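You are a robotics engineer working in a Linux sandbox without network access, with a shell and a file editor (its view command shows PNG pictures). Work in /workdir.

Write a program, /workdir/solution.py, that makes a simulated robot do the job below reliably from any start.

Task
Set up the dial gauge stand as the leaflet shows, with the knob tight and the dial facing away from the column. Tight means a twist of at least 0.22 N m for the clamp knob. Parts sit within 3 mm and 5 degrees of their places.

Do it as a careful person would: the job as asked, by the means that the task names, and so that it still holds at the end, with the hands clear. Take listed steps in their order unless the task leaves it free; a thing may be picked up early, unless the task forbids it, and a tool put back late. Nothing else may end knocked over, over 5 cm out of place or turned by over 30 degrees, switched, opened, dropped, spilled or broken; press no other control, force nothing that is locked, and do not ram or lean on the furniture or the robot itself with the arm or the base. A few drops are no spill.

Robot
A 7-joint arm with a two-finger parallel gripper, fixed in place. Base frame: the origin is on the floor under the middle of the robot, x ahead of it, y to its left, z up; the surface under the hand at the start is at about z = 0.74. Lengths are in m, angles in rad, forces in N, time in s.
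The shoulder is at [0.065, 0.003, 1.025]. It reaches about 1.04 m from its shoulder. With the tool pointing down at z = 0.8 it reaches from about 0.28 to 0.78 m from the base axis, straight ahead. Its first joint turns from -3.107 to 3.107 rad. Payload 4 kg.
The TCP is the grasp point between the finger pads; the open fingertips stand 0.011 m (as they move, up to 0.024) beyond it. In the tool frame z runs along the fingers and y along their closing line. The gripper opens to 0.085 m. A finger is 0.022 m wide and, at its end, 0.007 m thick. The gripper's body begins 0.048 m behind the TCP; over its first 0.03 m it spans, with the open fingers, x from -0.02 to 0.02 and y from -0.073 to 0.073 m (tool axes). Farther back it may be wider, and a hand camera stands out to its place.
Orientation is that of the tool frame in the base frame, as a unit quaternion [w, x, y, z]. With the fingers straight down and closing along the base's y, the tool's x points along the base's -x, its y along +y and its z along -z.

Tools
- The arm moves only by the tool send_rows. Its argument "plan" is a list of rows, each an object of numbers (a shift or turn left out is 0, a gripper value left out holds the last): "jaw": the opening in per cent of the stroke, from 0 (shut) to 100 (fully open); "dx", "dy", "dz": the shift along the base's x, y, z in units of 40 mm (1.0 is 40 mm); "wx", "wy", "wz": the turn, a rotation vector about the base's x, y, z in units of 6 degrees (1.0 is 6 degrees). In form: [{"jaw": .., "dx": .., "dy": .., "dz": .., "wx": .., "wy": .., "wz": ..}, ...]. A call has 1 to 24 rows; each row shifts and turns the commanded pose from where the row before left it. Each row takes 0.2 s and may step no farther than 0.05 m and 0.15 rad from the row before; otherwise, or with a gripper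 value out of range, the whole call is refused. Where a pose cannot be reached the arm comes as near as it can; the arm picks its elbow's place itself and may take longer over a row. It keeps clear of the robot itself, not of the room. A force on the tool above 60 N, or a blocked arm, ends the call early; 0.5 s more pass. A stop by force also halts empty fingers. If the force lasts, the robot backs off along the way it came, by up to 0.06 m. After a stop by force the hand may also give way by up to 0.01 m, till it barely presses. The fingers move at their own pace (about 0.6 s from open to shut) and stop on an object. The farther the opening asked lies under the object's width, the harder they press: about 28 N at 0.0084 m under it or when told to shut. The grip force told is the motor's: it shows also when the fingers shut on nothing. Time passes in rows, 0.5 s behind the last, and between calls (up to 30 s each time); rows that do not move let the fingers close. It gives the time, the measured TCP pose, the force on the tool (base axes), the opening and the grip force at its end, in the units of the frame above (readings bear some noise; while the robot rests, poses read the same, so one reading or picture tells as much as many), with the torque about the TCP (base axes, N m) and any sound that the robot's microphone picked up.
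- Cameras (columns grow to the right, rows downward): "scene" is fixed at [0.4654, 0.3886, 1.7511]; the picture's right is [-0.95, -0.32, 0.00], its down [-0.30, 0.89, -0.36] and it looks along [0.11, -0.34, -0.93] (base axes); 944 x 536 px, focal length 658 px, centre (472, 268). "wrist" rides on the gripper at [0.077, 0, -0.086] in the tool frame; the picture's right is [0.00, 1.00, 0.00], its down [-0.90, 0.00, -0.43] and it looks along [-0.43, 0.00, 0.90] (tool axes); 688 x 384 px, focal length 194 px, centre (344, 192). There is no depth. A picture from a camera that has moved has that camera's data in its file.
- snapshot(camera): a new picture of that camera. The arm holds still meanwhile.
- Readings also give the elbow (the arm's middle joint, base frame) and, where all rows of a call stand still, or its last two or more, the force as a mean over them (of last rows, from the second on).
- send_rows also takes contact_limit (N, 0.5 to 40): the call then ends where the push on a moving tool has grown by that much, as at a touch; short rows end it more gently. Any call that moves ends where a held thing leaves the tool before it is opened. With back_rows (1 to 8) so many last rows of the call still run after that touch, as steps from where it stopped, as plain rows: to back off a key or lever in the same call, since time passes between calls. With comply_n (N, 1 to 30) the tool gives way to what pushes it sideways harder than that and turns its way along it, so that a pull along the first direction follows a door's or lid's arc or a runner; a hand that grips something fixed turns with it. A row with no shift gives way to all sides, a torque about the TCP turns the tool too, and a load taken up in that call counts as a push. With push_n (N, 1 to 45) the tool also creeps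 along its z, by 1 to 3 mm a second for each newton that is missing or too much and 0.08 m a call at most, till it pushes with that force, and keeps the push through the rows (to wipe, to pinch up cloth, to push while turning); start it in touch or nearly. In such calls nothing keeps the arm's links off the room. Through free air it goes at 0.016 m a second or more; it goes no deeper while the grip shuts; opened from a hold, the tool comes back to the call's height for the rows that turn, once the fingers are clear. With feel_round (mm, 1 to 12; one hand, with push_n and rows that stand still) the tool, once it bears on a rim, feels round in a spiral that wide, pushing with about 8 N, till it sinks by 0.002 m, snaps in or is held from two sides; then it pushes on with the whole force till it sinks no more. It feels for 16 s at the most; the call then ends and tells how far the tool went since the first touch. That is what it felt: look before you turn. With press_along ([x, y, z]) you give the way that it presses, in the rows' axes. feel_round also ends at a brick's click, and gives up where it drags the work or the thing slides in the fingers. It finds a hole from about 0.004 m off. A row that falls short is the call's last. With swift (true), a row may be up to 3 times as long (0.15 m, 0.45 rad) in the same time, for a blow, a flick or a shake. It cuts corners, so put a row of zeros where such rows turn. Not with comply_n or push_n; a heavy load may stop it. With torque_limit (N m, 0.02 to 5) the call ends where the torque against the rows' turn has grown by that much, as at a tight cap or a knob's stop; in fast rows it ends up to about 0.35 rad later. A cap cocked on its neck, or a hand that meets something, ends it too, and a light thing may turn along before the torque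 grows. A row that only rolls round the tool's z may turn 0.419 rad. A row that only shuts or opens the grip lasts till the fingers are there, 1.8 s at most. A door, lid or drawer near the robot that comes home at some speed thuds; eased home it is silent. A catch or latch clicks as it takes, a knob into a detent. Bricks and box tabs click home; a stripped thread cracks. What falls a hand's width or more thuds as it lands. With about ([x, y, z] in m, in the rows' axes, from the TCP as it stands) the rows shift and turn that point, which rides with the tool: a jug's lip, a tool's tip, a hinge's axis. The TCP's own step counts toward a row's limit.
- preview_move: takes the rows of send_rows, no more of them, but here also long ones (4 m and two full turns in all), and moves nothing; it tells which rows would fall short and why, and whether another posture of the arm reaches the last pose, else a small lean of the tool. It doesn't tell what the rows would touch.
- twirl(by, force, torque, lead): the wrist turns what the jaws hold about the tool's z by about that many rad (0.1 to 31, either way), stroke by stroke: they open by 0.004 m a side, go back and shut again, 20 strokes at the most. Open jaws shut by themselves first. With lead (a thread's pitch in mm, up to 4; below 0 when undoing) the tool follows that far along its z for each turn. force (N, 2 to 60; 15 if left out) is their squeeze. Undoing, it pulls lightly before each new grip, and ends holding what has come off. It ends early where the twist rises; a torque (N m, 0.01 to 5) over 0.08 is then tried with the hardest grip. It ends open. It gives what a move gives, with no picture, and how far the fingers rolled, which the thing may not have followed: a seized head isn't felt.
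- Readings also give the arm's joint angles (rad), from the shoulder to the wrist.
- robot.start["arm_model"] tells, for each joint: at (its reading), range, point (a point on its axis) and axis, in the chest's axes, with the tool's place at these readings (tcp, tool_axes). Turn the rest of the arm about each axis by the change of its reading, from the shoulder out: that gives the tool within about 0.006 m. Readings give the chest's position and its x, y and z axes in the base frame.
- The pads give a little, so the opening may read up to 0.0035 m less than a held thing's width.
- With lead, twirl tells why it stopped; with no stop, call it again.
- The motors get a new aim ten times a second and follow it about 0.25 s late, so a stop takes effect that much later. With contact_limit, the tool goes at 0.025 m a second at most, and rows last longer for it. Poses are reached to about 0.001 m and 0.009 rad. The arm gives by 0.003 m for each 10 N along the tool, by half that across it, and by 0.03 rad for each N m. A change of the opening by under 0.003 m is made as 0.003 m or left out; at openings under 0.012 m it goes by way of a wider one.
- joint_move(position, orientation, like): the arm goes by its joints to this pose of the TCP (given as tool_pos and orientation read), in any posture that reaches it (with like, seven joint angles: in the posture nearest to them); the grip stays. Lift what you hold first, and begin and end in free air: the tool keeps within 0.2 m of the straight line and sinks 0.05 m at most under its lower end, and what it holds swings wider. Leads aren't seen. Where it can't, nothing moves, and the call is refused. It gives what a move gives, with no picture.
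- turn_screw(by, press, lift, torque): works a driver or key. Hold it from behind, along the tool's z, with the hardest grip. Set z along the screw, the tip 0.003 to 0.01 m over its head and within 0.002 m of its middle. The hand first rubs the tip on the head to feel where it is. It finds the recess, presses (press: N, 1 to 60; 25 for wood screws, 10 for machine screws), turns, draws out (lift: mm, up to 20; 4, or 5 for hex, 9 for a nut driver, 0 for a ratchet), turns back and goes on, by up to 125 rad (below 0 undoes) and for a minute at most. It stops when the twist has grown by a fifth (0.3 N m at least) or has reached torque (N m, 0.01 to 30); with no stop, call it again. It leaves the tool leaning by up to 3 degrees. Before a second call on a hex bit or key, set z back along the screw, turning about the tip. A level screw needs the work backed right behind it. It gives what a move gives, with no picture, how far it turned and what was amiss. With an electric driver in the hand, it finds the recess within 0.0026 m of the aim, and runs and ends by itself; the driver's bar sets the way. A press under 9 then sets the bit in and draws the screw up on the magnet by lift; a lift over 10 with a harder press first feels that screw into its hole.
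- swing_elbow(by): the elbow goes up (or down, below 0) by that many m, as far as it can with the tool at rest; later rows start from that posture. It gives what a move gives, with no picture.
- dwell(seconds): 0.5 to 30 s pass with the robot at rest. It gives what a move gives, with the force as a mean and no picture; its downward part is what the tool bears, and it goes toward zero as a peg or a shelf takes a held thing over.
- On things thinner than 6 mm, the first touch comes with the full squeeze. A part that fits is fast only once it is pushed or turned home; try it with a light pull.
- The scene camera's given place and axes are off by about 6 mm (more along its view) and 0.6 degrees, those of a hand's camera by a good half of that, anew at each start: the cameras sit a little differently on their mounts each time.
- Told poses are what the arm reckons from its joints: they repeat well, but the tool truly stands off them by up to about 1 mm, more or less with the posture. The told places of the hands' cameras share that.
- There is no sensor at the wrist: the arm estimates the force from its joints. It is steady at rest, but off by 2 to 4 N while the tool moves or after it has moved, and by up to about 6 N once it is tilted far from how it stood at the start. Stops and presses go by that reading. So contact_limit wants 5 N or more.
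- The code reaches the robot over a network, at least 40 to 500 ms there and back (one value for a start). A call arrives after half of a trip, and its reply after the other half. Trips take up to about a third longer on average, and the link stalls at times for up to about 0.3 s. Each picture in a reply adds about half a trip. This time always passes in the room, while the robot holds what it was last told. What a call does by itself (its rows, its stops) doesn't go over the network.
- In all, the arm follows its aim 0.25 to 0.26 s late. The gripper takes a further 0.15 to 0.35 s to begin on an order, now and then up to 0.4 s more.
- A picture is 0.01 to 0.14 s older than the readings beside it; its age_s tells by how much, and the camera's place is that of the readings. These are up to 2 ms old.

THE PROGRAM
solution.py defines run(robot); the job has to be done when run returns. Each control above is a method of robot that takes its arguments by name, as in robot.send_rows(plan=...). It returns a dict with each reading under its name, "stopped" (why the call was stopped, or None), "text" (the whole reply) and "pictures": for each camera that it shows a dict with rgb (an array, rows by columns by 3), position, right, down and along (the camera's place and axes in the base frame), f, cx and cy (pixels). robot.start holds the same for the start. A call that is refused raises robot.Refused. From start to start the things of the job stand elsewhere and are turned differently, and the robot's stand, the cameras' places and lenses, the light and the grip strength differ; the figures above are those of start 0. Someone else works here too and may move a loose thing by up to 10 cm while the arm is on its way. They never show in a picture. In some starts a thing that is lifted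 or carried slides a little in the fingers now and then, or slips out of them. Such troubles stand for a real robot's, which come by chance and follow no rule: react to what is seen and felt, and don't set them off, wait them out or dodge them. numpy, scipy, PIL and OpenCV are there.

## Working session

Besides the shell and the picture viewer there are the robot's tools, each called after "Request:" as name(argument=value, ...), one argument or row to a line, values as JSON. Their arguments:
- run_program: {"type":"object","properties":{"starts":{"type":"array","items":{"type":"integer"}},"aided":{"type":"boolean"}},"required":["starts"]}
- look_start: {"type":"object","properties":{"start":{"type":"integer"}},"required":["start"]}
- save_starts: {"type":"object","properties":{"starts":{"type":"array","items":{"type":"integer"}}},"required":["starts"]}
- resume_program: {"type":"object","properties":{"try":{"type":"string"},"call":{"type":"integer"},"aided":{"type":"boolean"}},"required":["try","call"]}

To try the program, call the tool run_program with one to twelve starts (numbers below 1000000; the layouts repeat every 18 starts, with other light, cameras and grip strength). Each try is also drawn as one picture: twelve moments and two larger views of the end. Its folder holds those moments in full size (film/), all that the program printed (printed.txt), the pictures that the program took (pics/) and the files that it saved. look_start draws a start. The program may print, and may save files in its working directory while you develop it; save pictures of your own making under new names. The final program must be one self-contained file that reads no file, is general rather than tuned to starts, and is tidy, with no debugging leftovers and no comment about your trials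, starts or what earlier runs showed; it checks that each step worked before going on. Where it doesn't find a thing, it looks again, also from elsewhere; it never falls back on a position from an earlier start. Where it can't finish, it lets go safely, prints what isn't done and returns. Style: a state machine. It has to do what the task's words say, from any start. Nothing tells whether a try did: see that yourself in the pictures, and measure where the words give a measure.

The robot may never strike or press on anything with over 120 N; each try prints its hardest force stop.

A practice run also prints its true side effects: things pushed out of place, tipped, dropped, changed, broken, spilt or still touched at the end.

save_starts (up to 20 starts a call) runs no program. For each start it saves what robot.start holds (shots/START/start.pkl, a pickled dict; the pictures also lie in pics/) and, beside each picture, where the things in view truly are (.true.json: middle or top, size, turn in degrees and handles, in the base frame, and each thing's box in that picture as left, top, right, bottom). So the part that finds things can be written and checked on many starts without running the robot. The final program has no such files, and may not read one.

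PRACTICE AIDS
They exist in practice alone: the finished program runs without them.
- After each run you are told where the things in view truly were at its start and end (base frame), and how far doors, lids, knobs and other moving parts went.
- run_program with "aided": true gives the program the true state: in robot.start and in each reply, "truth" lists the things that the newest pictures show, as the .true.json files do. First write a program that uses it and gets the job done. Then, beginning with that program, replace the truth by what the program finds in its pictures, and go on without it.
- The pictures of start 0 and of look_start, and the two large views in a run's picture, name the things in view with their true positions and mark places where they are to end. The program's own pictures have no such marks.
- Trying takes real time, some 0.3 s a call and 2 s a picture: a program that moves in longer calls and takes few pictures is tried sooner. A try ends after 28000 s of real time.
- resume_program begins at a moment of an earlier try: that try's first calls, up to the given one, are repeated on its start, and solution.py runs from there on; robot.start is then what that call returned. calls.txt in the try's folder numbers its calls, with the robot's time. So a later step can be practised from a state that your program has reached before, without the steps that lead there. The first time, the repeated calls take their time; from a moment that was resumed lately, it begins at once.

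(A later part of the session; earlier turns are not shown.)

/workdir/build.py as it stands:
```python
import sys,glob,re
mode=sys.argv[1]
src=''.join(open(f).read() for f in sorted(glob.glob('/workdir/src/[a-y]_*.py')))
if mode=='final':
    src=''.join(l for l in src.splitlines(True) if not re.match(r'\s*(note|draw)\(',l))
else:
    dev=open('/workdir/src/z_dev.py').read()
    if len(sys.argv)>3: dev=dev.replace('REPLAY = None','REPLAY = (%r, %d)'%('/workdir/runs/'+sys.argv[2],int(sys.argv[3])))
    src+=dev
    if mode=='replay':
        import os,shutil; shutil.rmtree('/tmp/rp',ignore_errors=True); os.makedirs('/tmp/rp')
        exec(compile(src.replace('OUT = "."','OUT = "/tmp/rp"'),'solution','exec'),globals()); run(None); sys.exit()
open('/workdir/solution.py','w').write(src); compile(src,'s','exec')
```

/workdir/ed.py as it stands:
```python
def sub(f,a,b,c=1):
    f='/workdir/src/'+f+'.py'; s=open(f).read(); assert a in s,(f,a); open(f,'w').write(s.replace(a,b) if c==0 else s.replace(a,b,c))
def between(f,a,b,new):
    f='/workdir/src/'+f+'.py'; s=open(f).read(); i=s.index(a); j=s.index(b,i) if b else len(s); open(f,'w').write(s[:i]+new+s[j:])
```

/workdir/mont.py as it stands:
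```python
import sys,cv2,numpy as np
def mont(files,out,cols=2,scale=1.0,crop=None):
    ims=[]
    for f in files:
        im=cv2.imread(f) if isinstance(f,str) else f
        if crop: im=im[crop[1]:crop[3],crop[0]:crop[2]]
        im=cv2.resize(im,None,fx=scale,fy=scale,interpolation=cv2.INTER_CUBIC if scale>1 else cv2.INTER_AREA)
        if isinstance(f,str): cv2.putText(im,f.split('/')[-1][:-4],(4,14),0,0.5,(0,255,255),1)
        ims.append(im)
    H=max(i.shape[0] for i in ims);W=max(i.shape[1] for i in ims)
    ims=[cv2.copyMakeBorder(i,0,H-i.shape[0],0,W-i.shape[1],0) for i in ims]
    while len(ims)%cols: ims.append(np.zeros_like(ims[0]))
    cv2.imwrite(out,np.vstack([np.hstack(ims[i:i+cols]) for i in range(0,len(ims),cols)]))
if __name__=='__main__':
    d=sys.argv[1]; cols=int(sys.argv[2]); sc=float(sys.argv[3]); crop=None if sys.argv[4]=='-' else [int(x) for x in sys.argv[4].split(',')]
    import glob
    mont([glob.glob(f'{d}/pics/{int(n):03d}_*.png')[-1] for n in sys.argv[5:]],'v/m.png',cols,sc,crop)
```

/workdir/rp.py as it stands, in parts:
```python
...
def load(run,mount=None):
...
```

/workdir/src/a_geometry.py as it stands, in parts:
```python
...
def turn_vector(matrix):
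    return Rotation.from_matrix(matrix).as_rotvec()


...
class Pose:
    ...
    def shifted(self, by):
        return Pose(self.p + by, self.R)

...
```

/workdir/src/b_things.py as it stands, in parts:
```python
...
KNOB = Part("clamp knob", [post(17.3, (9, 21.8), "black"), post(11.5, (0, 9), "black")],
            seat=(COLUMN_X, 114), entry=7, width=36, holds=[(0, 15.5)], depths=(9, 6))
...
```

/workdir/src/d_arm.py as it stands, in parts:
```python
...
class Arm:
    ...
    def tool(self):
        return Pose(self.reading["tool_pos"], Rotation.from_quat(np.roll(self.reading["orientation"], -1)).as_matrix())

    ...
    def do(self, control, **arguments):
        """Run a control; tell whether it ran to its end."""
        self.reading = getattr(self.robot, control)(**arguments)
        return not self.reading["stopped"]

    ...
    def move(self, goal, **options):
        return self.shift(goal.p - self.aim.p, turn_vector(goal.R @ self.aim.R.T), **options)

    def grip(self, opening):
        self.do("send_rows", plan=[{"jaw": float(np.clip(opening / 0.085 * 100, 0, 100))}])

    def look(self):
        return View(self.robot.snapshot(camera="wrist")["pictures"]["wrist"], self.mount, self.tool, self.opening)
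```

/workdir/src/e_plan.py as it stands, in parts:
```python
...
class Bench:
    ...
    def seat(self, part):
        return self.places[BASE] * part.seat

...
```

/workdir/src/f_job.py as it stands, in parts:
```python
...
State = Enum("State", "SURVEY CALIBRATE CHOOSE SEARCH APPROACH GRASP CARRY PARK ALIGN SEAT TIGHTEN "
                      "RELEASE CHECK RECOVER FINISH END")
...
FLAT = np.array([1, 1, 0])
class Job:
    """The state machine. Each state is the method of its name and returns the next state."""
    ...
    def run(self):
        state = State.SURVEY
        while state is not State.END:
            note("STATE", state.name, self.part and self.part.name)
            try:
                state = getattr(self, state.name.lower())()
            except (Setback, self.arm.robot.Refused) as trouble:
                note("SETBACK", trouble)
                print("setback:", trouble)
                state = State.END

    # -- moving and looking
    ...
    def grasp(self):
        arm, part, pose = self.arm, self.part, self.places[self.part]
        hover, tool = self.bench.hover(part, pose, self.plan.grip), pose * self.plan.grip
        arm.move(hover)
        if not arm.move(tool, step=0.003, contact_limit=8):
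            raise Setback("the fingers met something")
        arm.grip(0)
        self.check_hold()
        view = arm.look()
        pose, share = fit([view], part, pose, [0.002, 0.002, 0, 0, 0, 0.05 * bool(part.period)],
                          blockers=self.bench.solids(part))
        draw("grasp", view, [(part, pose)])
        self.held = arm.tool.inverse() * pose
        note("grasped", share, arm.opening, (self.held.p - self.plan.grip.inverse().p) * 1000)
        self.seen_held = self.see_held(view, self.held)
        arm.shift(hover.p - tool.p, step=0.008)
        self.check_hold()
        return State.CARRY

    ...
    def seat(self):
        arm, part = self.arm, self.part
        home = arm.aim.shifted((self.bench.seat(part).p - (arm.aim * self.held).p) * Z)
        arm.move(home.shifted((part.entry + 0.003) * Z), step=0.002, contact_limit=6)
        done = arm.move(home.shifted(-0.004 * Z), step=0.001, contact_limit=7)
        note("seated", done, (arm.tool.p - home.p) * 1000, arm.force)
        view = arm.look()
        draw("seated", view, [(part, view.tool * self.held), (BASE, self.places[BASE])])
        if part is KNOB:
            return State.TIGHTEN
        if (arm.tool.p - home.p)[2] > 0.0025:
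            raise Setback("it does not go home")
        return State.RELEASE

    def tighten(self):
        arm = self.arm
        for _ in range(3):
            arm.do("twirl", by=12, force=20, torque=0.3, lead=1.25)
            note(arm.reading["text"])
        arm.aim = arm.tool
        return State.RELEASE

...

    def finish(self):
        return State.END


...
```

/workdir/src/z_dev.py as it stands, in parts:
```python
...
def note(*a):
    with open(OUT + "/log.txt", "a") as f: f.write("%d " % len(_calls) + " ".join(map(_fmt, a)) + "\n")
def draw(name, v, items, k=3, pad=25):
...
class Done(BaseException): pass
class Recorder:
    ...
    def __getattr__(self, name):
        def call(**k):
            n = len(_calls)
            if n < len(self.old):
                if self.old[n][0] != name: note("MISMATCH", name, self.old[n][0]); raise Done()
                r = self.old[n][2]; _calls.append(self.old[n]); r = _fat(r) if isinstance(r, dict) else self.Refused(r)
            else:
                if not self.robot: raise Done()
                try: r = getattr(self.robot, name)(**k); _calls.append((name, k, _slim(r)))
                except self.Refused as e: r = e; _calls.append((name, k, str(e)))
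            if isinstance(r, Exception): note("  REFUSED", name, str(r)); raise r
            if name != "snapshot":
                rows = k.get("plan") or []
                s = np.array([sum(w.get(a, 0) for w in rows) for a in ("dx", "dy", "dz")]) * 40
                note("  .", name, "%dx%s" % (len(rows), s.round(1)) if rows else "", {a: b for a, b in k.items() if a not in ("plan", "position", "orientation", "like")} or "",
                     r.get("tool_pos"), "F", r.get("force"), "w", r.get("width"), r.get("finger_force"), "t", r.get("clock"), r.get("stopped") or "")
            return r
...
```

Request:
run_program(
  starts=[1],
  aided=true,
)

```text
start 1: the program ran to its end; ended at 146 s after 78 calls; force stops 0; side effects: none; picture: runs/010_start1/film.png
truly, at the start (base frame, m): grooved anvil middle [0.588, -0.075, 0.747], turned -8.0 degrees; setting cylinder middle [0.533, 0.081, 0.75], turned -95.0 degrees; height sleeve middle [0.628, 0.214, 0.766], turned 84.0 degrees; gauge bracket middle [0.691, 0.269, 0.751], turned 12.0 degrees; flanged bush middle [0.741, -0.157, 0.796], turned -86.0 degrees; dial gauge middle [0.622, -0.164, 0.75], turned -72.0 degrees; clamp knob middle [0.67, -0.098, 0.751], turned -89.0 degrees; granite stand base middle [0.685, 0.04, 0.8], turned -90.0 degrees
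truly, at the end (base frame, m): grooved anvil middle [0.653, 0.04, 0.787], turned -9.0 degrees; setting cylinder middle [0.601, 0.064, 0.75], turned -101.0 degrees; height sleeve middle [0.628, 0.214, 0.766], turned 84.0 degrees; gauge bracket middle [0.691, 0.269, 0.751], turned 12.0 degrees; flanged bush middle [0.741, -0.157, 0.796], turned -86.0 degrees; dial gauge middle [0.622, -0.164, 0.75], turned -72.0 degrees; clamp knob middle [0.67, -0.098, 0.751], turned -89.0 degrees; granite stand base middle [0.685, 0.04, 0.8], turned -90.0 degrees; gauge rest middle [0.743, -0.187, 0.767], turned -86.0 degrees; gauge stand leaflet middle [0.919, 0.154, 0.873], turned -79.0 degrees
setback: the way across was stopped
```

```bash
cd /workdir; grep -n leaflet runs/010_start1/log.txt; tail -22 runs/010_start1/log.txt | cut -c1-250; python -c "
import pickle
s,C=pickle.load(open('runs/010_start1/rec.pkl','rb')); print(C[-1][1], C[-1][2]['text'])"
```

```text
7:8 leaflet P[0.8266 0.1347 0.7400|x [0.98 0.19 0.  ] z [0. 0. 1.]]
66 check 0.808 [ 0.18 -0.11  1.16]
66 STATE CHOOSE grooved anvil
66 STATE APPROACH setting cylinder
66 plan False 0.01622 P[0.5322 0.0807 0.7673|x [0.97 0.26 0.  ] z [ 0.  0. -1.]] P[0.6534 0.0402 0.8213|x [ 1. -0.  0.] z [ 0.  0. -1.]]
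67   . send_rows 1x[0 0 0]  [0.6532 0.041 0.8247] F [-0.1 -0.8 1.8] w 0.0369 0 t 131.2 
68   . send_rows 1x[ 0.  0. 20.]  [0.653 0.0411 0.8437] F [1.7 0.6 2] w 0.0369 0.1 t 132.5 
69   . joint_move   [0.5317 0.0809 0.8349] F [0.9 -0.6 2] w 0.0369 0 t 134.5 
70   . send_rows 2x[  0.   0. -40.] {'contact_limit': 10} [0.532 0.0809 0.7939] F [2 -0.3 0.2] w 0.0369 0 t 136.6 
71 find setting cylinder 0.9339 P[0.5325 0.0807 0.7392|x [1. 0. 0.] z [0. 0. 1.]]
71 moved 0.2907 [ 0.29 -0.02  0.  ]
71 STATE GRASP setting cylinder
72   . send_rows 1x[ 0.3 -0.   0. ]  [0.5321 0.0809 0.7944] F [2.2 0 0.2] w 0.0369 0 t 137.7 
73   . send_rows 9x[  0.   0. -27.] {'contact_limit': 8} [0.532 0.081 0.7672] F [1.4 0 2.2] w 0.0369 0 t 140.1 
74   . send_rows 1x[0 0 0]  [0.5321 0.0805 0.7672] F [0.7 0.9 1.5] w 0.0248 40.9 t 141.2 
75 grasped 0.5879 0.0248 [ 0.44  1.45 -0.05]
75 held 0.6417 [-0.34 -0.05  0.  ] [-0.03 -1.2  -0.  ]
76   . send_rows 4x[ 0.  0. 27.]  [0.5328 0.0805 0.7941] F [-0.4 0.3 0.1] w 0.0248 40.9 t 142.8 
76 STATE CARRY setting cylinder
77   . send_rows 3x[ 0.  0. 70.]  [0.5325 0.0803 0.8643] F [1.5 0.3 -0.8] w 0.0248 40.7 t 144.4 
78   . joint_move   [0.6183 0.0549 0.8608] F [1.4 -1.2 1] w 0 33.1 t 146.1 the held thing left the tool; the commanded pose is now the measured one
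78 SETBACK the way across was stopped
78 cpu 25.8
{'position': [0.6528657768968302, 0.041690031796290675, 0.8572], 'like': [0.07181467603134585, 0.8352879300120823, 0.0, 1.1985494022181729, 0.0031023649685756106, 1.1042447320445241, -0.07421287492363868], 'orientation': [0.0012548804272435555, 0.9999973712086844, -0.0005037934928272951, 0.0018517675206414085]} clock: 146.1
tool_pos: [0.6183, 0.0549, 0.8608]
orientation: [0.002, 0.999, 0.038, -0.002]
force: [1.4, -1.2, 1.0]
moment: [0.13, 0.29, -0.13]
width: 0.0
finger_force: 33.1
joint angles: [0.105, 0.763, 0.014, 1.337, -0.007, 1.045, -0.014]
elbow: [0.3501, 0.0249, 1.329]
chest position: [0.0, -0.0002, 1.0248]
chest axes: [[1.0, -0.0001, 0.0], [0.0001, 1.0, 0.0001], [0.0, -0.0001, 1.0]]
heard: thud
stopped: the held thing left the tool; the commanded pose is now the measured one
```

```bash
cd /workdir; python - <<'E'
import sys; sys.path.insert(0,'/workdir')
from ed import *
sub('f_job','''                print("setback:", trouble)
                state = State.END
''','''                self.setbacks[self.part] += 1
                self.trouble = trouble
                print("setback:", self.part and self.part.name, trouble)
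                state = State.RECOVER if self.setbacks[self.part] < 3 and self.part else State.END
''')
sub('f_job','''    def finish(self):''','''    def recover(self):
        arm, part = self.arm, self.part
        arm.aim = arm.tool
        if self.held and abs(arm.opening - part.width) < 0.005:
            return State.END
        self.held = None
        self.places.pop(part, None)
        arm.grip(0.085)
        return State.SEARCH

    def finish(self):''')
E
python build.py dev 010_start1 78
```

```text
(no output)
```

Request:
resume_program(
  try="runs/010_start1",
  call=78,
  aided=true,
)

```text
start 1: the program ran to its end; ended at 328 s after 102 calls; force stops 0; side effects: gs arm is still touched; picture: runs/011_start1/film.png
truly, at the start (base frame, m): grooved anvil middle [0.588, -0.075, 0.747], turned -8.0 degrees; setting cylinder middle [0.533, 0.081, 0.75], turned -95.0 degrees; height sleeve middle [0.628, 0.214, 0.766], turned 84.0 degrees; gauge bracket middle [0.691, 0.269, 0.751], turned 12.0 degrees; flanged bush middle [0.741, -0.157, 0.796], turned -86.0 degrees; dial gauge middle [0.622, -0.164, 0.75], turned -72.0 degrees; clamp knob middle [0.67, -0.098, 0.751], turned -89.0 degrees; granite stand base middle [0.685, 0.04, 0.8], turned -90.0 degrees
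truly, at the end (base frame, m): grooved anvil middle [0.653, 0.04, 0.787], turned -9.0 degrees; setting cylinder middle [0.654, 0.04, 0.804], turned -103.0 degrees; height sleeve middle [0.713, 0.041, 0.806], turned 69.0 degrees; gauge bracket middle [0.694, 0.04, 0.861], turned -90.0 degrees; flanged bush middle [0.741, -0.157, 0.796], turned -86.0 degrees; dial gauge middle [0.622, -0.164, 0.75], turned -72.0 degrees; clamp knob middle [0.67, -0.098, 0.751], turned -89.0 degrees; granite stand base middle [0.685, 0.04, 0.8], turned -90.0 degrees; gauge stand leaflet middle [0.919, 0.154, 0.873], turned -79.0 degrees; gauge rest middle [0.743, -0.187, 0.767], turned -86.0 degrees
setback: setting cylinder the way across was stopped
setback: setting cylinder the way up was stopped
setback: gauge bracket it does not go home
```

```bash
cd /workdir; grep -A3 -B2 "way up" runs/011_start1/log.txt | cut -c1-250; tail -24 runs/011_start1/log.txt | cut -c1-200; cat > ov.py <<'E'
import sys,glob
from mont import mont
d=glob.glob(f'/workdir/runs/{sys.argv[1]}*')[0] if sys.argv[1]!='rp' else '/tmp/rp'
fs=[f for f in sorted(glob.glob(d+'/ov/*.jpg')) if int(sys.argv[2])<=int(f.split('/')[-1][:3])<=int(sys.argv[3])]
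import cv2
ims=[]
H=int(sys.argv[4]) if len(sys.argv)>4 else 400
for f in fs:
    im=cv2.imread(f); k=H/max(im.shape[:2]); im=cv2.resize(im,None,fx=k,fy=k,interpolation=cv2.INTER_AREA if k<1 else cv2.INTER_CUBIC); cv2.putText(im,f.split('/')[-1][:-4],(4,14),0,0.5,(0,255,255),1); ims.append(im)
mont(ims,'/workdir/v/m.png',min(len(ims),max(1,1600//H)))
E
python ov.py 011 165 180 400
```

```text
102 STATE CARRY setting cylinder
103   . send_rows 3x[ 0.  0. 70.]  [0.5977 0.0632 0.8657] F [0.8 0.9 1.4] w 0 32.9 t 205.8 stopped in row 3: the held thing left the tool; the commanded pose is now the measured one
103 SETBACK the way up was stopped
103 STATE RECOVER setting cylinder
104   . send_rows 1x[0 0 0]  [0.598 0.0633 0.8658] F [0.3 0.1 1.1] w 0.0849 0.1 t 207.3 
104 STATE SEARCH setting cylinder
167 moved 0.442 [ 0.16 -0.1   0.  ]
167 STATE GRASP gauge bracket
168   . send_rows 1x[ 0.2 -0.1  0. ]  [0.6891 0.2794 0.7949] F [0.8 -0.2 1.5] w 0.048 0.1 t 308 
169   . send_rows 10x[  0.    0.  -28.3] {'contact_limit': 8} [0.6889 0.2796 0.7667] F [0.1 0.2 1.8] w 0.048 0 t 310.6 
170   . send_rows 1x[0 0 0]  [0.6891 0.2788 0.7672] F [1.1 0.6 1.2] w 0.036 40.8 t 312.2 
171 grasped 0.791 0.036 [0.25 0.8  0.98]
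171 held 0.7941 [ 0.04  0.04 -0.22] [-0.05 -0.17 -0.04]
172   . send_rows 4x[ 0.   0.  28.3]  [0.6894 0.2789 0.7956] F [0.9 0.4 -1] w 0.036 40.9 t 313.9 
172 STATE CARRY gauge bracket
173   . send_rows 3x[ 0.  0. 70.]  [0.6891 0.2793 0.8646] F [1.1 0.7 -0.5] w 0.036 41 t 315.4 
174   . joint_move   [0.7049 0.0407 0.9168] F [1.2 -0.3 -1.6] w 0.036 41 t 320.3 
175   . send_rows 1x[  0.   0. -20.] {'contact_limit': 10} [0.7049 0.0413 0.8962] F [1.1 1.1 0.3] w 0.036 40.5 t 321.6 
175 STATE ALIGN gauge bracket
176 base 0.6697 [-0.27 -0.24  0.  ] -0.09301
176 held 0.7128 [0.43 0.06 0.3 ] [-0.02 -0.02  0.1 ]
176 align [ 0.27  0.28 37.  ] [ 0.75  0.18 36.92] [-0.   -0.    0.09]
177   . send_rows 1x[-0.3 -0.3  0. ]  [0.704 0.0408 0.8959] F [0.9 -0.7 -1.1] w 0.036 40.6 t 322.7 
177 STATE SEAT gauge bracket
178   . send_rows 7x[  0.   0. -13.] {'contact_limit': 6} [0.7046 0.0407 0.8829] F [0.7 0 -0.2] w 0.036 41.1 t 324.6 
179   . send_rows 24x[  0.    0.  -23.2] {'contact_limit': 7} [0.7036 0.0411 0.8763] F [0.2 0.5 -0.2] w 0.036 41.4 t 327.4 stopped in row 11: the force on the tool changed by as much as was asked; the
179 seated False [-0.77  0.29 17.1 ] [ 0.2  0.5 -0.2]
180 SETBACK it does not go home
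180 STATE RECOVER gauge bracket
180 cpu 35.55
```

View /workdir/v/m.png

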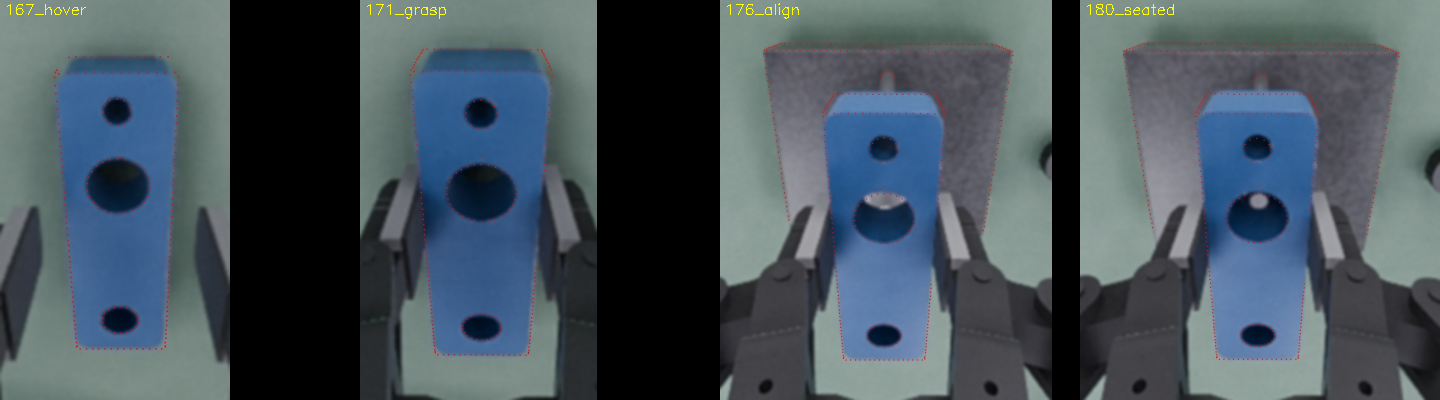

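```bash
cd /workdir; python - <<'E'
import sys; sys.path.insert(0,'/workdir')
from ed import *
sub('z_dev','''                if not self.robot: raise Done()
''','''                if not self.robot: raise Done()
                if EXP and not self.__dict__.get("in_exp"):
                    self.in_exp = True; EXP(JOB[0]); raise Done()
''')
sub('z_dev','REPLAY = None\n','REPLAY = None\nEXP = None\nJOB = []\n_init = Job.__init__\ndef _init2(s, r): JOB.append(s); _init(s, r)\nJob.__init__ = _init2\n')
s=open('build.py').read()
s=s.replace("    src+=dev\n","    src+=dev\n    if mode=='exp': src+=open('/workdir/exp.py').read()\n")
open('build.py','w').write(s)
E
cat > exp.py <<'E'
def EXP(job):
    arm=job.arm; seat=job.bench.seat(job.part)
    def st(t):
        n=arm.tool*job.held; print(t,(n.p-seat.p)*1000,np.degrees(turn_vector(n.R@seat.R.T)),arm.force,arm.reading['moment'],arm.reading['stopped'])
    st('now')
    about=(seat.p-arm.tool.p)*FLAT
    arm.do('send_rows',plan=[{'dx':0}]*8,push_n=8); st('push'); print(arm.reading['text'][-300:])
    for w in (.5,.5,.5,-2,-.5,-.5,-.5):
        arm.do('send_rows',plan=[{'wz':w/6/3}]*3,push_n=8,about=about.tolist()); st('turn %.1f'%w)
        if (arm.tool*job.held).p[2]-seat.p[2]<.012: break
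    arm.do('send_rows',plan=[{'dx':0}]*12,push_n=8); st('push')
E
python build.py exp 011_start1 180
```

```text
(no output)
```

Request:
resume_program(
  try="runs/011_start1",
  call=180,
  aided=true,
)

```text
start 1: the program ran to its end; ended at 326 s after 0 calls; force stops 0; side effects: gs base is still touched; picture: runs/012_start1/film.png
truly, at the start (base frame, m): grooved anvil middle [0.588, -0.075, 0.747], turned -8.0 degrees; setting cylinder middle [0.533, 0.081, 0.75], turned -95.0 degrees; height sleeve middle [0.628, 0.214, 0.766], turned 84.0 degrees; gauge bracket middle [0.691, 0.269, 0.751], turned 12.0 degrees; flanged bush middle [0.741, -0.157, 0.796], turned -86.0 degrees; dial gauge middle [0.622, -0.164, 0.75], turned -72.0 degrees; clamp knob middle [0.67, -0.098, 0.751], turned -89.0 degrees; granite stand base middle [0.685, 0.04, 0.8], turned -90.0 degrees
truly, at the end (base frame, m): grooved anvil middle [0.653, 0.04, 0.787], turned -9.0 degrees; setting cylinder middle [0.654, 0.041, 0.804], turned -107.0 degrees; height sleeve middle [0.713, 0.04, 0.806], turned 69.0 degrees; gauge bracket middle [0.696, 0.27, 0.751], turned 13.0 degrees; flanged bush middle [0.741, -0.157, 0.796], turned -86.0 degrees; dial gauge middle [0.622, -0.164, 0.75], turned -72.0 degrees; clamp knob middle [0.67, -0.098, 0.751], turned -89.0 degrees; granite stand base middle [0.685, 0.04, 0.8], turned -90.0 degrees; gauge stand leaflet middle [0.919, 0.154, 0.873], turned -79.0 degrees; gauge rest middle [0.743, -0.187, 0.767], turned -86.0 degrees
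setback: setting cylinder the way across was stopped
setback: setting cylinder the way up was stopped
setback: gauge bracket it does not go home
```

```bash
cd /workdir; python - <<'E'
import sys; sys.path.insert(0,'/workdir')
from ed import *
between('f_job','        done = arm.move(home.shifted(-0.004','        view = arm.look()\n        draw("seated"','''        arm.move(home.shifted(-0.004 * Z), step=0.001, contact_limit=7)
        for attempt in range(3):
            note("seating", (arm.tool.p - home.p) * 1000, np.degrees(turn_vector(arm.tool.R @ home.R.T)), arm.force, arm.reading["moment"])
            if (arm.tool.p - home.p)[2] < (0.0075 if part is KNOB else 0.002):
                break
            if attempt == 0:
                arm.move(arm.tool.shifted((home.p - arm.tool.p - 0.006) * Z), step=0.001, contact_limit=16)
            else:
                arm.do("send_rows", plan=[{"dx": 0}] * 6, push_n=12, feel_round=3, press_along=[0, 0, -1])
                note(arm.reading["text"].splitlines()[-2:])
                arm.aim = arm.tool
''')
sub('f_job','note(arm.reading["text"])','note(arm.reading["text"].splitlines()[12:], arm.reading["moment"], arm.reading["joint angles"])')
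sub('f_job','self.setbacks[self.part] < 3','self.setbacks[self.part] < 4')
E
python build.py dev
```

```text
(no output)
```

Request:
run_program(
  starts=[8,13,2,10],
  aided=true,
)

```text
start 8: the program ran to its end; ended at 3161 s after 1056 calls; force stops 0; side effects: gs gauge is still touched; picture: runs/013_start8/film.png
truly, at the start (base frame, m): grooved anvil middle [0.692, 0.215, 0.747], turned 15.0 degrees; setting cylinder middle [0.818, 0.067, 0.75], turned -164.0 degrees; height sleeve middle [0.545, 0.126, 0.766], turned 113.0 degrees; gauge bracket middle [0.444, 0.267, 0.751], turned -73.0 degrees; flanged bush middle [0.626, -0.156, 0.796], turned -105.0 degrees; dial gauge middle [0.746, -0.146, 0.75], turned 10.0 degrees; clamp knob middle [0.554, -0.074, 0.751], turned 91.0 degrees; granite stand base middle [0.685, 0.04, 0.8], turned -90.0 degrees
truly, at the end (base frame, m): gauge bracket middle [0.694, 0.04, 0.843], turned -90.0 degrees; dial gauge middle [0.745, -0.145, 0.844], turned 10.0 degrees; clamp knob middle [0.713, 0.04, 0.865], turned -9.0 degrees; gauge rest middle [0.618, -0.185, 0.767], turned -105.0 degrees; granite stand base middle [0.685, 0.04, 0.8], turned -90.0 degrees; gauge stand leaflet middle [0.961, 0.054, 0.873], turned -89.0 degrees
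setback: gauge bracket the way up was stopped
setback: dial gauge it found no way there; nothing moved

start 13: the program ran to its end; ended at 511 s after 184 calls; force stops 0; side effects: gs gauge is still touched; picture: runs/013_start13/film.png
truly, at the start (base frame, m): grooved anvil middle [0.582, 0.154, 0.747], turned 73.0 degrees; setting cylinder middle [0.695, 0.112, 0.75], turned 37.0 degrees; height sleeve middle [0.48, -0.043, 0.766], turned 167.0 degrees; gauge bracket middle [0.691, 0.261, 0.751], turned -71.0 degrees; flanged bush middle [0.727, -0.205, 0.796], turned -89.0 degrees; dial gauge middle [0.541, -0.21, 0.75], turned 126.0 degrees; clamp knob middle [0.546, 0.003, 0.751], turned 81.0 degrees
truly, at the end (base frame, m): grooved anvil middle [0.653, -0.01, 0.787], turned 58.0 degrees; setting cylinder middle [0.655, -0.01, 0.804], turned 22.0 degrees; height sleeve middle [0.713, -0.01, 0.806], turned 167.0 degrees; gauge bracket middle [0.694, -0.01, 0.843], turned -90.0 degrees; dial gauge middle [0.653, -0.013, 0.88], turned -88.0 degrees; clamp knob middle [0.713, -0.01, 0.865], turned -62.0 degrees; granite stand base middle [0.685, -0.01, 0.8], turned -90.0 degrees; gauge rest middle [0.728, -0.235, 0.767], turned -89.0 degrees; gauge stand leaflet middle [0.931, 0.035, 0.873], turned -91.0 degrees

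start 2: the program ran to its end; ended at 953 s after 349 calls; force stops 0; side effects: gs gauge is still touched; picture: runs/013_start2/film.png
truly, at the start (base frame, m): grooved anvil middle [0.678, 0.183, 0.747], turned -27.0 degrees; setting cylinder middle [0.79, 0.156, 0.75], turned 85.0 degrees; height sleeve middle [0.55, -0.008, 0.766], turned -138.0 degrees; gauge bracket middle [0.532, 0.168, 0.751], turned -125.0 degrees; flanged bush middle [0.708, -0.13, 0.796], turned -89.0 degrees; dial gauge middle [0.772, -0.295, 0.75], turned 35.0 degrees; clamp knob middle [0.523, -0.161, 0.751], turned 146.0 degrees; granite stand base middle [0.685, -0.01, 0.8], turned -90.0 degrees; gauge rest middle [0.708, -0.16, 0.767], turned -89.0 degrees
truly, at the end (base frame, m): grooved anvil middle [0.653, -0.01, 0.787], turned -38.0 degrees; dial gauge middle [0.773, -0.288, 0.846], turned 43.0 degrees; gauge rest middle [0.708, -0.16, 0.767], turned -89.0 degrees; granite stand base middle [0.685, -0.01, 0.8], turned -90.0 degrees; gauge stand leaflet middle [0.968, 0.019, 0.873], turned -91.0 degrees
setback: dial gauge the way up was stopped
setback: dial gauge it found no way there; nothing moved

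start 10: the program ran to its end; ended at 671 s after 284 calls; force stops 0; side effects: gs gauge is still touched; picture: runs/013_start10/film.png
truly, at the start (base frame, m): grooved anvil middle [0.524, -0.059, 0.747], turned -137.0 degrees; setting cylinder middle [0.806, 0.226, 0.75], turned 53.0 degrees; height sleeve middle [0.531, 0.068, 0.766], turned 44.0 degrees; gauge bracket middle [0.644, 0.272, 0.751], turned -41.0 degrees; flanged bush middle [0.749, -0.204, 0.796], turned -83.0 degrees; dial gauge middle [0.556, -0.202, 0.75], turned 124.0 degrees; clamp knob middle [0.657, -0.265, 0.751], turned -86.0 degrees; granite stand base middle [0.685, -0.01, 0.8], turned -90.0 degrees
truly, at the end (base frame, m): grooved anvil middle [0.653, -0.01, 0.787], turned -137.0 degrees; setting cylinder middle [0.653, -0.01, 0.804], turned 37.0 degrees; gauge bracket middle [0.694, -0.01, 0.843], turned -90.0 degrees; flanged bush middle [0.653, -0.01, 0.849], turned -75.0 degrees; dial gauge middle [0.653, -0.013, 0.881], turned -89.0 degrees; clamp knob middle [0.713, -0.01, 0.865], turned -168.0 degrees; granite stand base middle [0.685, -0.01, 0.8], turned -90.0 degrees; gauge stand leaflet middle [0.923, -0.04, 0.873], turned -98.0 degrees; gauge rest middle [0.753, -0.234, 0.767], turned -83.0 degrees
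setback: setting cylinder the way up was stopped
setback: height sleeve it is not in the fingers
setback: height sleeve the way across was stopped
setback: clamp knob it is not in the fingers
```

```bash
cd /workdir; for s in 13 10; do echo == $s; grep -E "seating|twirl|SETBACK|STATE SEAT|^[0-9]+ \[|check|calibrated" runs/013_start$s/log.txt | cut -c1-330; done
```

```text
== 13
26 calibrated 0.7847 P[0.6855 -0.0087 0.7397|x [1. 0. 0.] z [0. 0. 1.]] [ 3.55  0.28 -6.61  1.18  9.09  3.38] [0.7621 0.238 0.571 0.2408]
40 STATE SEAT grooved anvil
42 seating [-0.01  0.06 -0.  ] [ 0.01 -0.02 -0.2 ] [-2.8 -0.8  4.7] [0.25 0.04 0.2]
46 check 0.9391 [0.67 0.13 1.25]
61 STATE SEAT setting cylinder
63 seating [ 0.31  0.2  -0.1 ] [-0.01  0.02  0.22] [-0.2  0.5  2.4] [0.02 0.11 0.11]
67 check 0.7625 [ 1.76 -0.26  0.68]
82 STATE SEAT height sleeve
85 seating [-0.65  0.05 52.  ] [ 0.   -0.11 -0.1 ] [-0.9 -1.3  0.4] [0.19 -0.04 0.18]
88 seating [-0.95  0.05  0.1 ] [ 0.  -0.  -0.1] [-8.  -0.7 10.4] [0.2 0.2 0.2]
92 check 0.9649 [0.25 0.15 1.16]
107 STATE SEAT gauge bracket
110 seating [ 0.37  0.03 -0.1 ] [ 0.04  0.11 -0.07] [-0.5 -1.7 -0.7] [0.28 0.06 0.23]
114 check 0.6416 [-0.6  -0.05  1.3 ]
129 STATE SEAT clamp knob
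131 seating [-1.05 -0.05  6.6 ] [-0.23  0.2   0.19] [-0.2  0.6  0.3] [0.12 0.01 0.22]
133   . twirl  {'by': 12, 'force': 20, 'torque': 0.3, 'lead': 1.25} [0.7136 -0.0087 0.8897] F [-0.3 -0.8 -0.2] w 0.0525 0.1 t 304.2 
133 [fingers rolled: 12.008 strokes: 5] [0.22 0.03 0.09] [0.147 0.991 0.489 0.815 -0.419 1.415 -2.358]
134   . twirl  {'by': 12, 'force': 20, 'torque': 0.3, 'lead': 1.25} [0.7127 -0.0081 0.8892] F [-0.5 -0.1 0] w 0.0533 0 t 365.2 
134 [fingers rolled: 12.008 strokes: 5] [0.13 -0.01 0.15] [0.113 0.979 0.382 0.819 -0.33 1.396 -1.838]
135   . twirl  {'by': 12, 'force': 20, 'torque': 0.3, 'lead': 1.25} [0.7131 -0.0086 0.889] F [-1.5 -1 -2.2] w 0.0528 0.1 t 419.9 the twist at the wrist rose to the torque asked for
135 [fingers rolled: 9.338 strokes: 5 stopped: the twist at the wrist rose to the torque asked for] [0.23 -0.1 0.08] [0.035 0.963 0.166 0.824 -0.159 1.365 -0.869]
138 check 0.813 [ 0.38  1.01 -0.75]
153 STATE SEAT flanged bush
156 seating [ 0.26  0.14 -0.3 ] [ 0.06 -0.3  -0.24] [-2.6 -1.7  6.8] [0.37 0.1 0.16]
160 check 0.8125 [ 0.8  -0.02  0.8 ]
177 STATE SEAT dial gauge
180 seating [-0.07  0.57 -0.63] [ 0.33 -0.5   0.11] [-1.8  0.9 -1.9] [0.12 -0.23 0.24]
184 check 0.3548 [1.32 0.01 0.33]
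== 10
26 calibrated 0.7871 P[0.6852 -0.0112 0.7386|x [1. 0. 0.] z [0. 0. 1.]] [ 3.75  3.41 -0.36 -1.76 -1.3  -0.82] [0.7756 0.2051 0.5788 0.1924]
40 STATE SEAT grooved anvil
42 seating [-0.36  0.28 -0.1 ] [ 0.    0.11 -0.  ] [ 1.6 -0.4  0.3] [0.07 0.21 0.15]
46 check 0.9159 [0.14 0.04 0.81]
57 SETBACK the way up was stopped
86 STATE SEAT setting cylinder
88 seating [-0.   -0.23  0.6 ] [-0.02  0.01  0.11] [ 3.  -1.3  1.6] [0.11 0.5 0.2]
92 check 0.537 [-1.28  0.55  0.11]
102 SETBACK it is not in the fingers
128 SETBACK the way across was stopped
157 STATE SEAT height sleeve
162 seating [-0.1  -0.16 -0.2 ] [ 0.    0.   -0.07] [0.6 0.4 2.3] [0.03 0.14 0.04]
166 check 0.9263 [ 0.78 -0.1   0.43]
181 STATE SEAT gauge bracket
184 seating [ 0.43  0.22 -0.2 ] [-0.17 -0.15 -0.06] [ 1.   1.6 -1.1] [-0.24 0.13 0.14]
188 check 0.7053 [ 1.   -0.16 -0.51]
198 SETBACK it is not in the fingers
228 STATE SEAT clamp knob
230 seating [0.07 0.4  9.2 ] [ 0.24  0.28 -0.12] [1.8 0.5 2.1] [-0.11 0.21 0.17]
231 seating [-0.03  0.4   9.2 ] [ 0.24  0.17 -0.12] [1.6 0.5 2.2] [-0.12 0.2 0.15]
232 [chest position: [-0.0, -0.0004, 1.0248] chest axes: [[1.0, 0.0, 0.0002], [0.0, 1.0, 0.0002], [-0.0002, -0.0002, 1.0]]]
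232 seating [-0.13  0.4   8.7 ] [ 0.24 -0.17 -0.46] [ 1.4 -6.3  6.1] [-0.26 0.37 0.13]
233 [chest position: [-0.0, -0.0004, 1.0248] chest axes: [[1.0, 0.0, 0.0001], [0.0, 1.0, 0.0002], [-0.0001, -0.0002, 1.0]]]
235   . twirl  {'by': 12, 'force': 20, 'torque': 0.3, 'lead': 1.25} [0.7136 -0.0104 0.8901] F [1.1 1.6 -0.1] w 0.052 0.1 t 470.5 
235 [fingers rolled: 12.008 strokes: 5] [-0.09 0.09 0.05] [0.141 0.995 0.478 0.803 -0.405 1.424 -2.344]
236   . twirl  {'by': 12, 'force': 20, 'torque': 0.3, 'lead': 1.25} [0.7117 -0.0101 0.8885] F [2.6 2.1 1.9] w 0.052 0 t 529.6 
236 [fingers rolled: 12.008 strokes: 5] [-0.24 0.34 0.02] [0.106 0.976 0.365 0.824 -0.312 1.391 -1.824]
237   . twirl  {'by': 12, 'force': 20, 'torque': 0.3, 'lead': 1.25} [0.713 -0.0103 0.8883] F [0.2 0.6 -0.8] w 0.0525 0 t 586.7 the twist at the wrist rose to the torque asked for
237 [fingers rolled: 9.355 strokes: 5 stopped: the twist at the wrist rose to the torque asked for] [-0.13 0.01 0.03] [0.03 0.976 0.154 0.799 -0.14 1.386 -0.812]
240 check 0.7976 [ 0.64  0.9  -0.9 ]
255 STATE SEAT flanged bush
258 seating [ 0.17 -0.29 -0.2 ] [-0.14 -0.29 -0.08] [-1.2  1.8  9.9] [-0.32 0.15 0.07]
262 check 0.8 [ 0.71 -0.12  0.13]
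277 STATE SEAT dial gauge
280 seating [0.39 0.51 0.68] [ 0.27 -0.52  0.03] [1.4 3.7 4.2] [0.14 0.31 -0.36]
284 check 0.3107 [-0.4  -0.25  0.91]
```

```bash
cd /workdir; for s in 8 2; do echo == $s; grep -E "STATE|SETBACK" runs/013_start$s/log.txt | awk '{print $3,$4,$5}' | uniq -c | awk '$1>1 || /SEARCH|RECOV|way/' | head -12; grep -E "moved|find" runs/013_start$s/log.txt | tail -12 | head -6| cut -c1-150; grep -B6 -A1 "REFUSED" runs/013_start$s/log.txt | cut -c1-200; done
```

```text
== 8
    173 APPROACH gauge bracket
      1 the way up
      1 RECOVER gauge bracket
      1 SEARCH gauge bracket
      1 RECOVER dial gauge
956 moved 1.048 [-0.89  0.33  0.  ]
977 find gauge bracket 0.9414 P[0.4695 0.2823 0.7399|x [0.9  0.44 0.  ] z [0. 0. 1.]]
981 find gauge bracket 0.8247 P[0.4692 0.2820 0.7399|x [0.9  0.45 0.  ] z [0. 0. 1.]]
981 moved 0.419 [-0.22 -0.32  0.  ]
1003 find clamp knob 0.8712 P[0.5535 -0.0736 0.7399|x [1. 0. 0.] z [0. 0. 1.]]
1003 moved 0.3633 [-0.07  0.36  0.  ]
1052   . send_rows 1x[0 0 0]  [0.7417 -0.1228 0.7654] F [0.5 -1.3 2.9] w 0.056 33 t 3155 
1053 grasped 0.7567 0.056 [-0.17 -0.64  0.33]
1053 held 0.7656 [-0.25 -0.    0.29] [-0.01 -0.15 -0.01]
1054   . send_rows 4x[ 0.   0.  25.1]  [0.7422 -0.1227 0.7908] F [1.9 0.6 0.4] w 0.056 32.8 t 3158 
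1054 STATE CARRY dial gauge
1055   . send_rows 3x[ 0.  0. 70.]  [0.7414 -0.1227 0.8604] F [-0.7 -1.3 1.2] w 0.056 33 t 3161 
1056   REFUSED joint_move it found no way there; nothing moved
1056 SETBACK it found no way there; nothing moved
== 2
      2 APPROACH grooved anvil
     30 APPROACH dial gauge
      1 the way up
      1 RECOVER dial gauge
      1 SEARCH dial gauge
      1 RECOVER dial gauge
301 moved 158.9 [ 1.09 -0.57  0.  ]
306 find dial gauge 0.8644 P[0.7596 -0.2777 0.7393|x [ 0.57 -0.82  0.  ] z [0. 0. 1.]]
306 moved 159.1 [-0.7   0.63  0.  ]
311 find dial gauge 0.6056 P[0.7615 -0.2794 0.7393|x [-0.54 -0.84  0.  ] z [0. 0. 1.]]
311 moved 87.22 [ 1.87 -1.72  0.  ]
316 find dial gauge 0.538 P[0.7602 -0.2800 0.7393|x [-0.59 -0.81  0.  ] z [0. 0. 1.]]
345   . send_rows 1x[0 0 0]  [0.7578 -0.2707 0.7645] F [-0.1 -0.8 -0.8] w 0.056 28.4 t 949.2 
346 grasped 0.5183 0.056 [0.45 0.64 0.31]
346 held 0.6369 [ 0.61  0.02 -1.22] [-0.02 -0.22 -0.12]
347   . send_rows 4x[ 0.   0.  26.5]  [0.7582 -0.2709 0.7912] F [1 0.3 -2.2] w 0.056 29 t 951 
347 STATE CARRY dial gauge
348   . send_rows 3x[ 0.  0. 70.]  [0.7579 -0.2707 0.8603] F [-0.9 -0.4 -1] w 0.056 29.2 t 953 
349   REFUSED joint_move it found no way there; nothing moved
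349 SETBACK it found no way there; nothing moved
```

```bash
cd /workdir; tail -22 runs/013_start13/log.txt | cut -c1-200; python ov.py 013_start13 165 190 390; ls runs/013_start13/film; python -c "
import cv2,glob,numpy as np
a=cv2.imread('v/m.png'); f=cv2.imread('runs/013_start13/film.png'); print(f.shape); h=f.shape[0]
b=f[int(h*0.58):]; b=cv2.resize(b,None,fx=a.shape[1]/b.shape[1],fy=a.shape[1]/b.shape[1]); cv2.imwrite('v/m.png',np.vstack([a,b[:,:a.shape[1]]]))"
```

```text
174 base 0.8945 [ 1.96 -2.75  0.  ] 0.286
174 held 0.829 [-0.6  -0.    2.29] [ 0.09 -1.12 -0.25]
174 align [-1.96  2.86 58.5 ] [ 0.11  2.61 58.21] [-0.    0.   -0.29]
175   . send_rows 1x[ 2. -3.  0.]  [0.6411 -0.0119 0.9522] F [-1.6 -0.4 -2.3] w 0.0556 25.7 t 493.4 
176 base 0.8294 [-0.39 -0.07  0.  ] -0.05494
176 held 0.8059 [-0.48  0.41  2.01] [ 0.1  -1.21 -0.24]
176 align [ 0.39  0.05 58.5 ] [ 2.18 -0.4  58.59] [-0.   -0.    0.05]
177   . send_rows 1x[-0.4 -0.   0. ]  [0.6411 -0.012 0.9527] F [-1.7 -0.3 -2.2] w 0.0556 25.5 t 494.7 
177 STATE SEAT dial gauge
178   . send_rows 17x[  0.   0. -32.] {'contact_limit': 6} [0.6408 -0.0125 0.9196] F [-1.7 -0.7 -3.2] w 0.0556 25.7 t 498.8 
179   . send_rows 24x[  0.    0.  -23.6] {'contact_limit': 7} [0.6408 -0.0113 0.896] F [-0.2 0.8 -2.7] w 0.0556 25.8 t 504.3 
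180   . send_rows 7x[ 0.   0.  -6.9] {'contact_limit': 7} [0.6404 -0.0115 0.8932] F [-1.8 0.9 -1.9] w 0.0556 25.9 t 506.9 stopped in row 7: the force on the tool changed by as much as was asked; the c
180 seating [-0.07  0.57 -0.63] [ 0.33 -0.5   0.11] [-1.8  0.9 -1.9] [0.12 -0.23 0.24]
181 STATE RELEASE dial gauge
182   . send_rows 1x[0 0 0]  [0.6404 -0.0119 0.8933] F [-1.3 0 -2.9] w 0.0681 0.2 t 508.5 
183   . send_rows 8x[-0.1  0.2 56.9]  [0.6406 -0.0118 0.9511] F [-1.3 3.1 -2.1] w 0.0681 0.9 t 510.8 
183 STATE CHECK dial gauge
184 base 0.8057 [0.58 0.28 0.  ] 0.1972
184 check 0.3548 [1.32 0.01 0.33]
184 STATE CHOOSE dial gauge
184 STATE FINISH None
184 cpu 35.94
00_0s.png
01_22s.png
02_43s.png
03_82s.png
04_100s.png
05_120s.png
06_151s.png
07_182s.png
08_219s.png
09_304s.png
10_443s.png
11_511s.png
(1000, 1280, 3)
```

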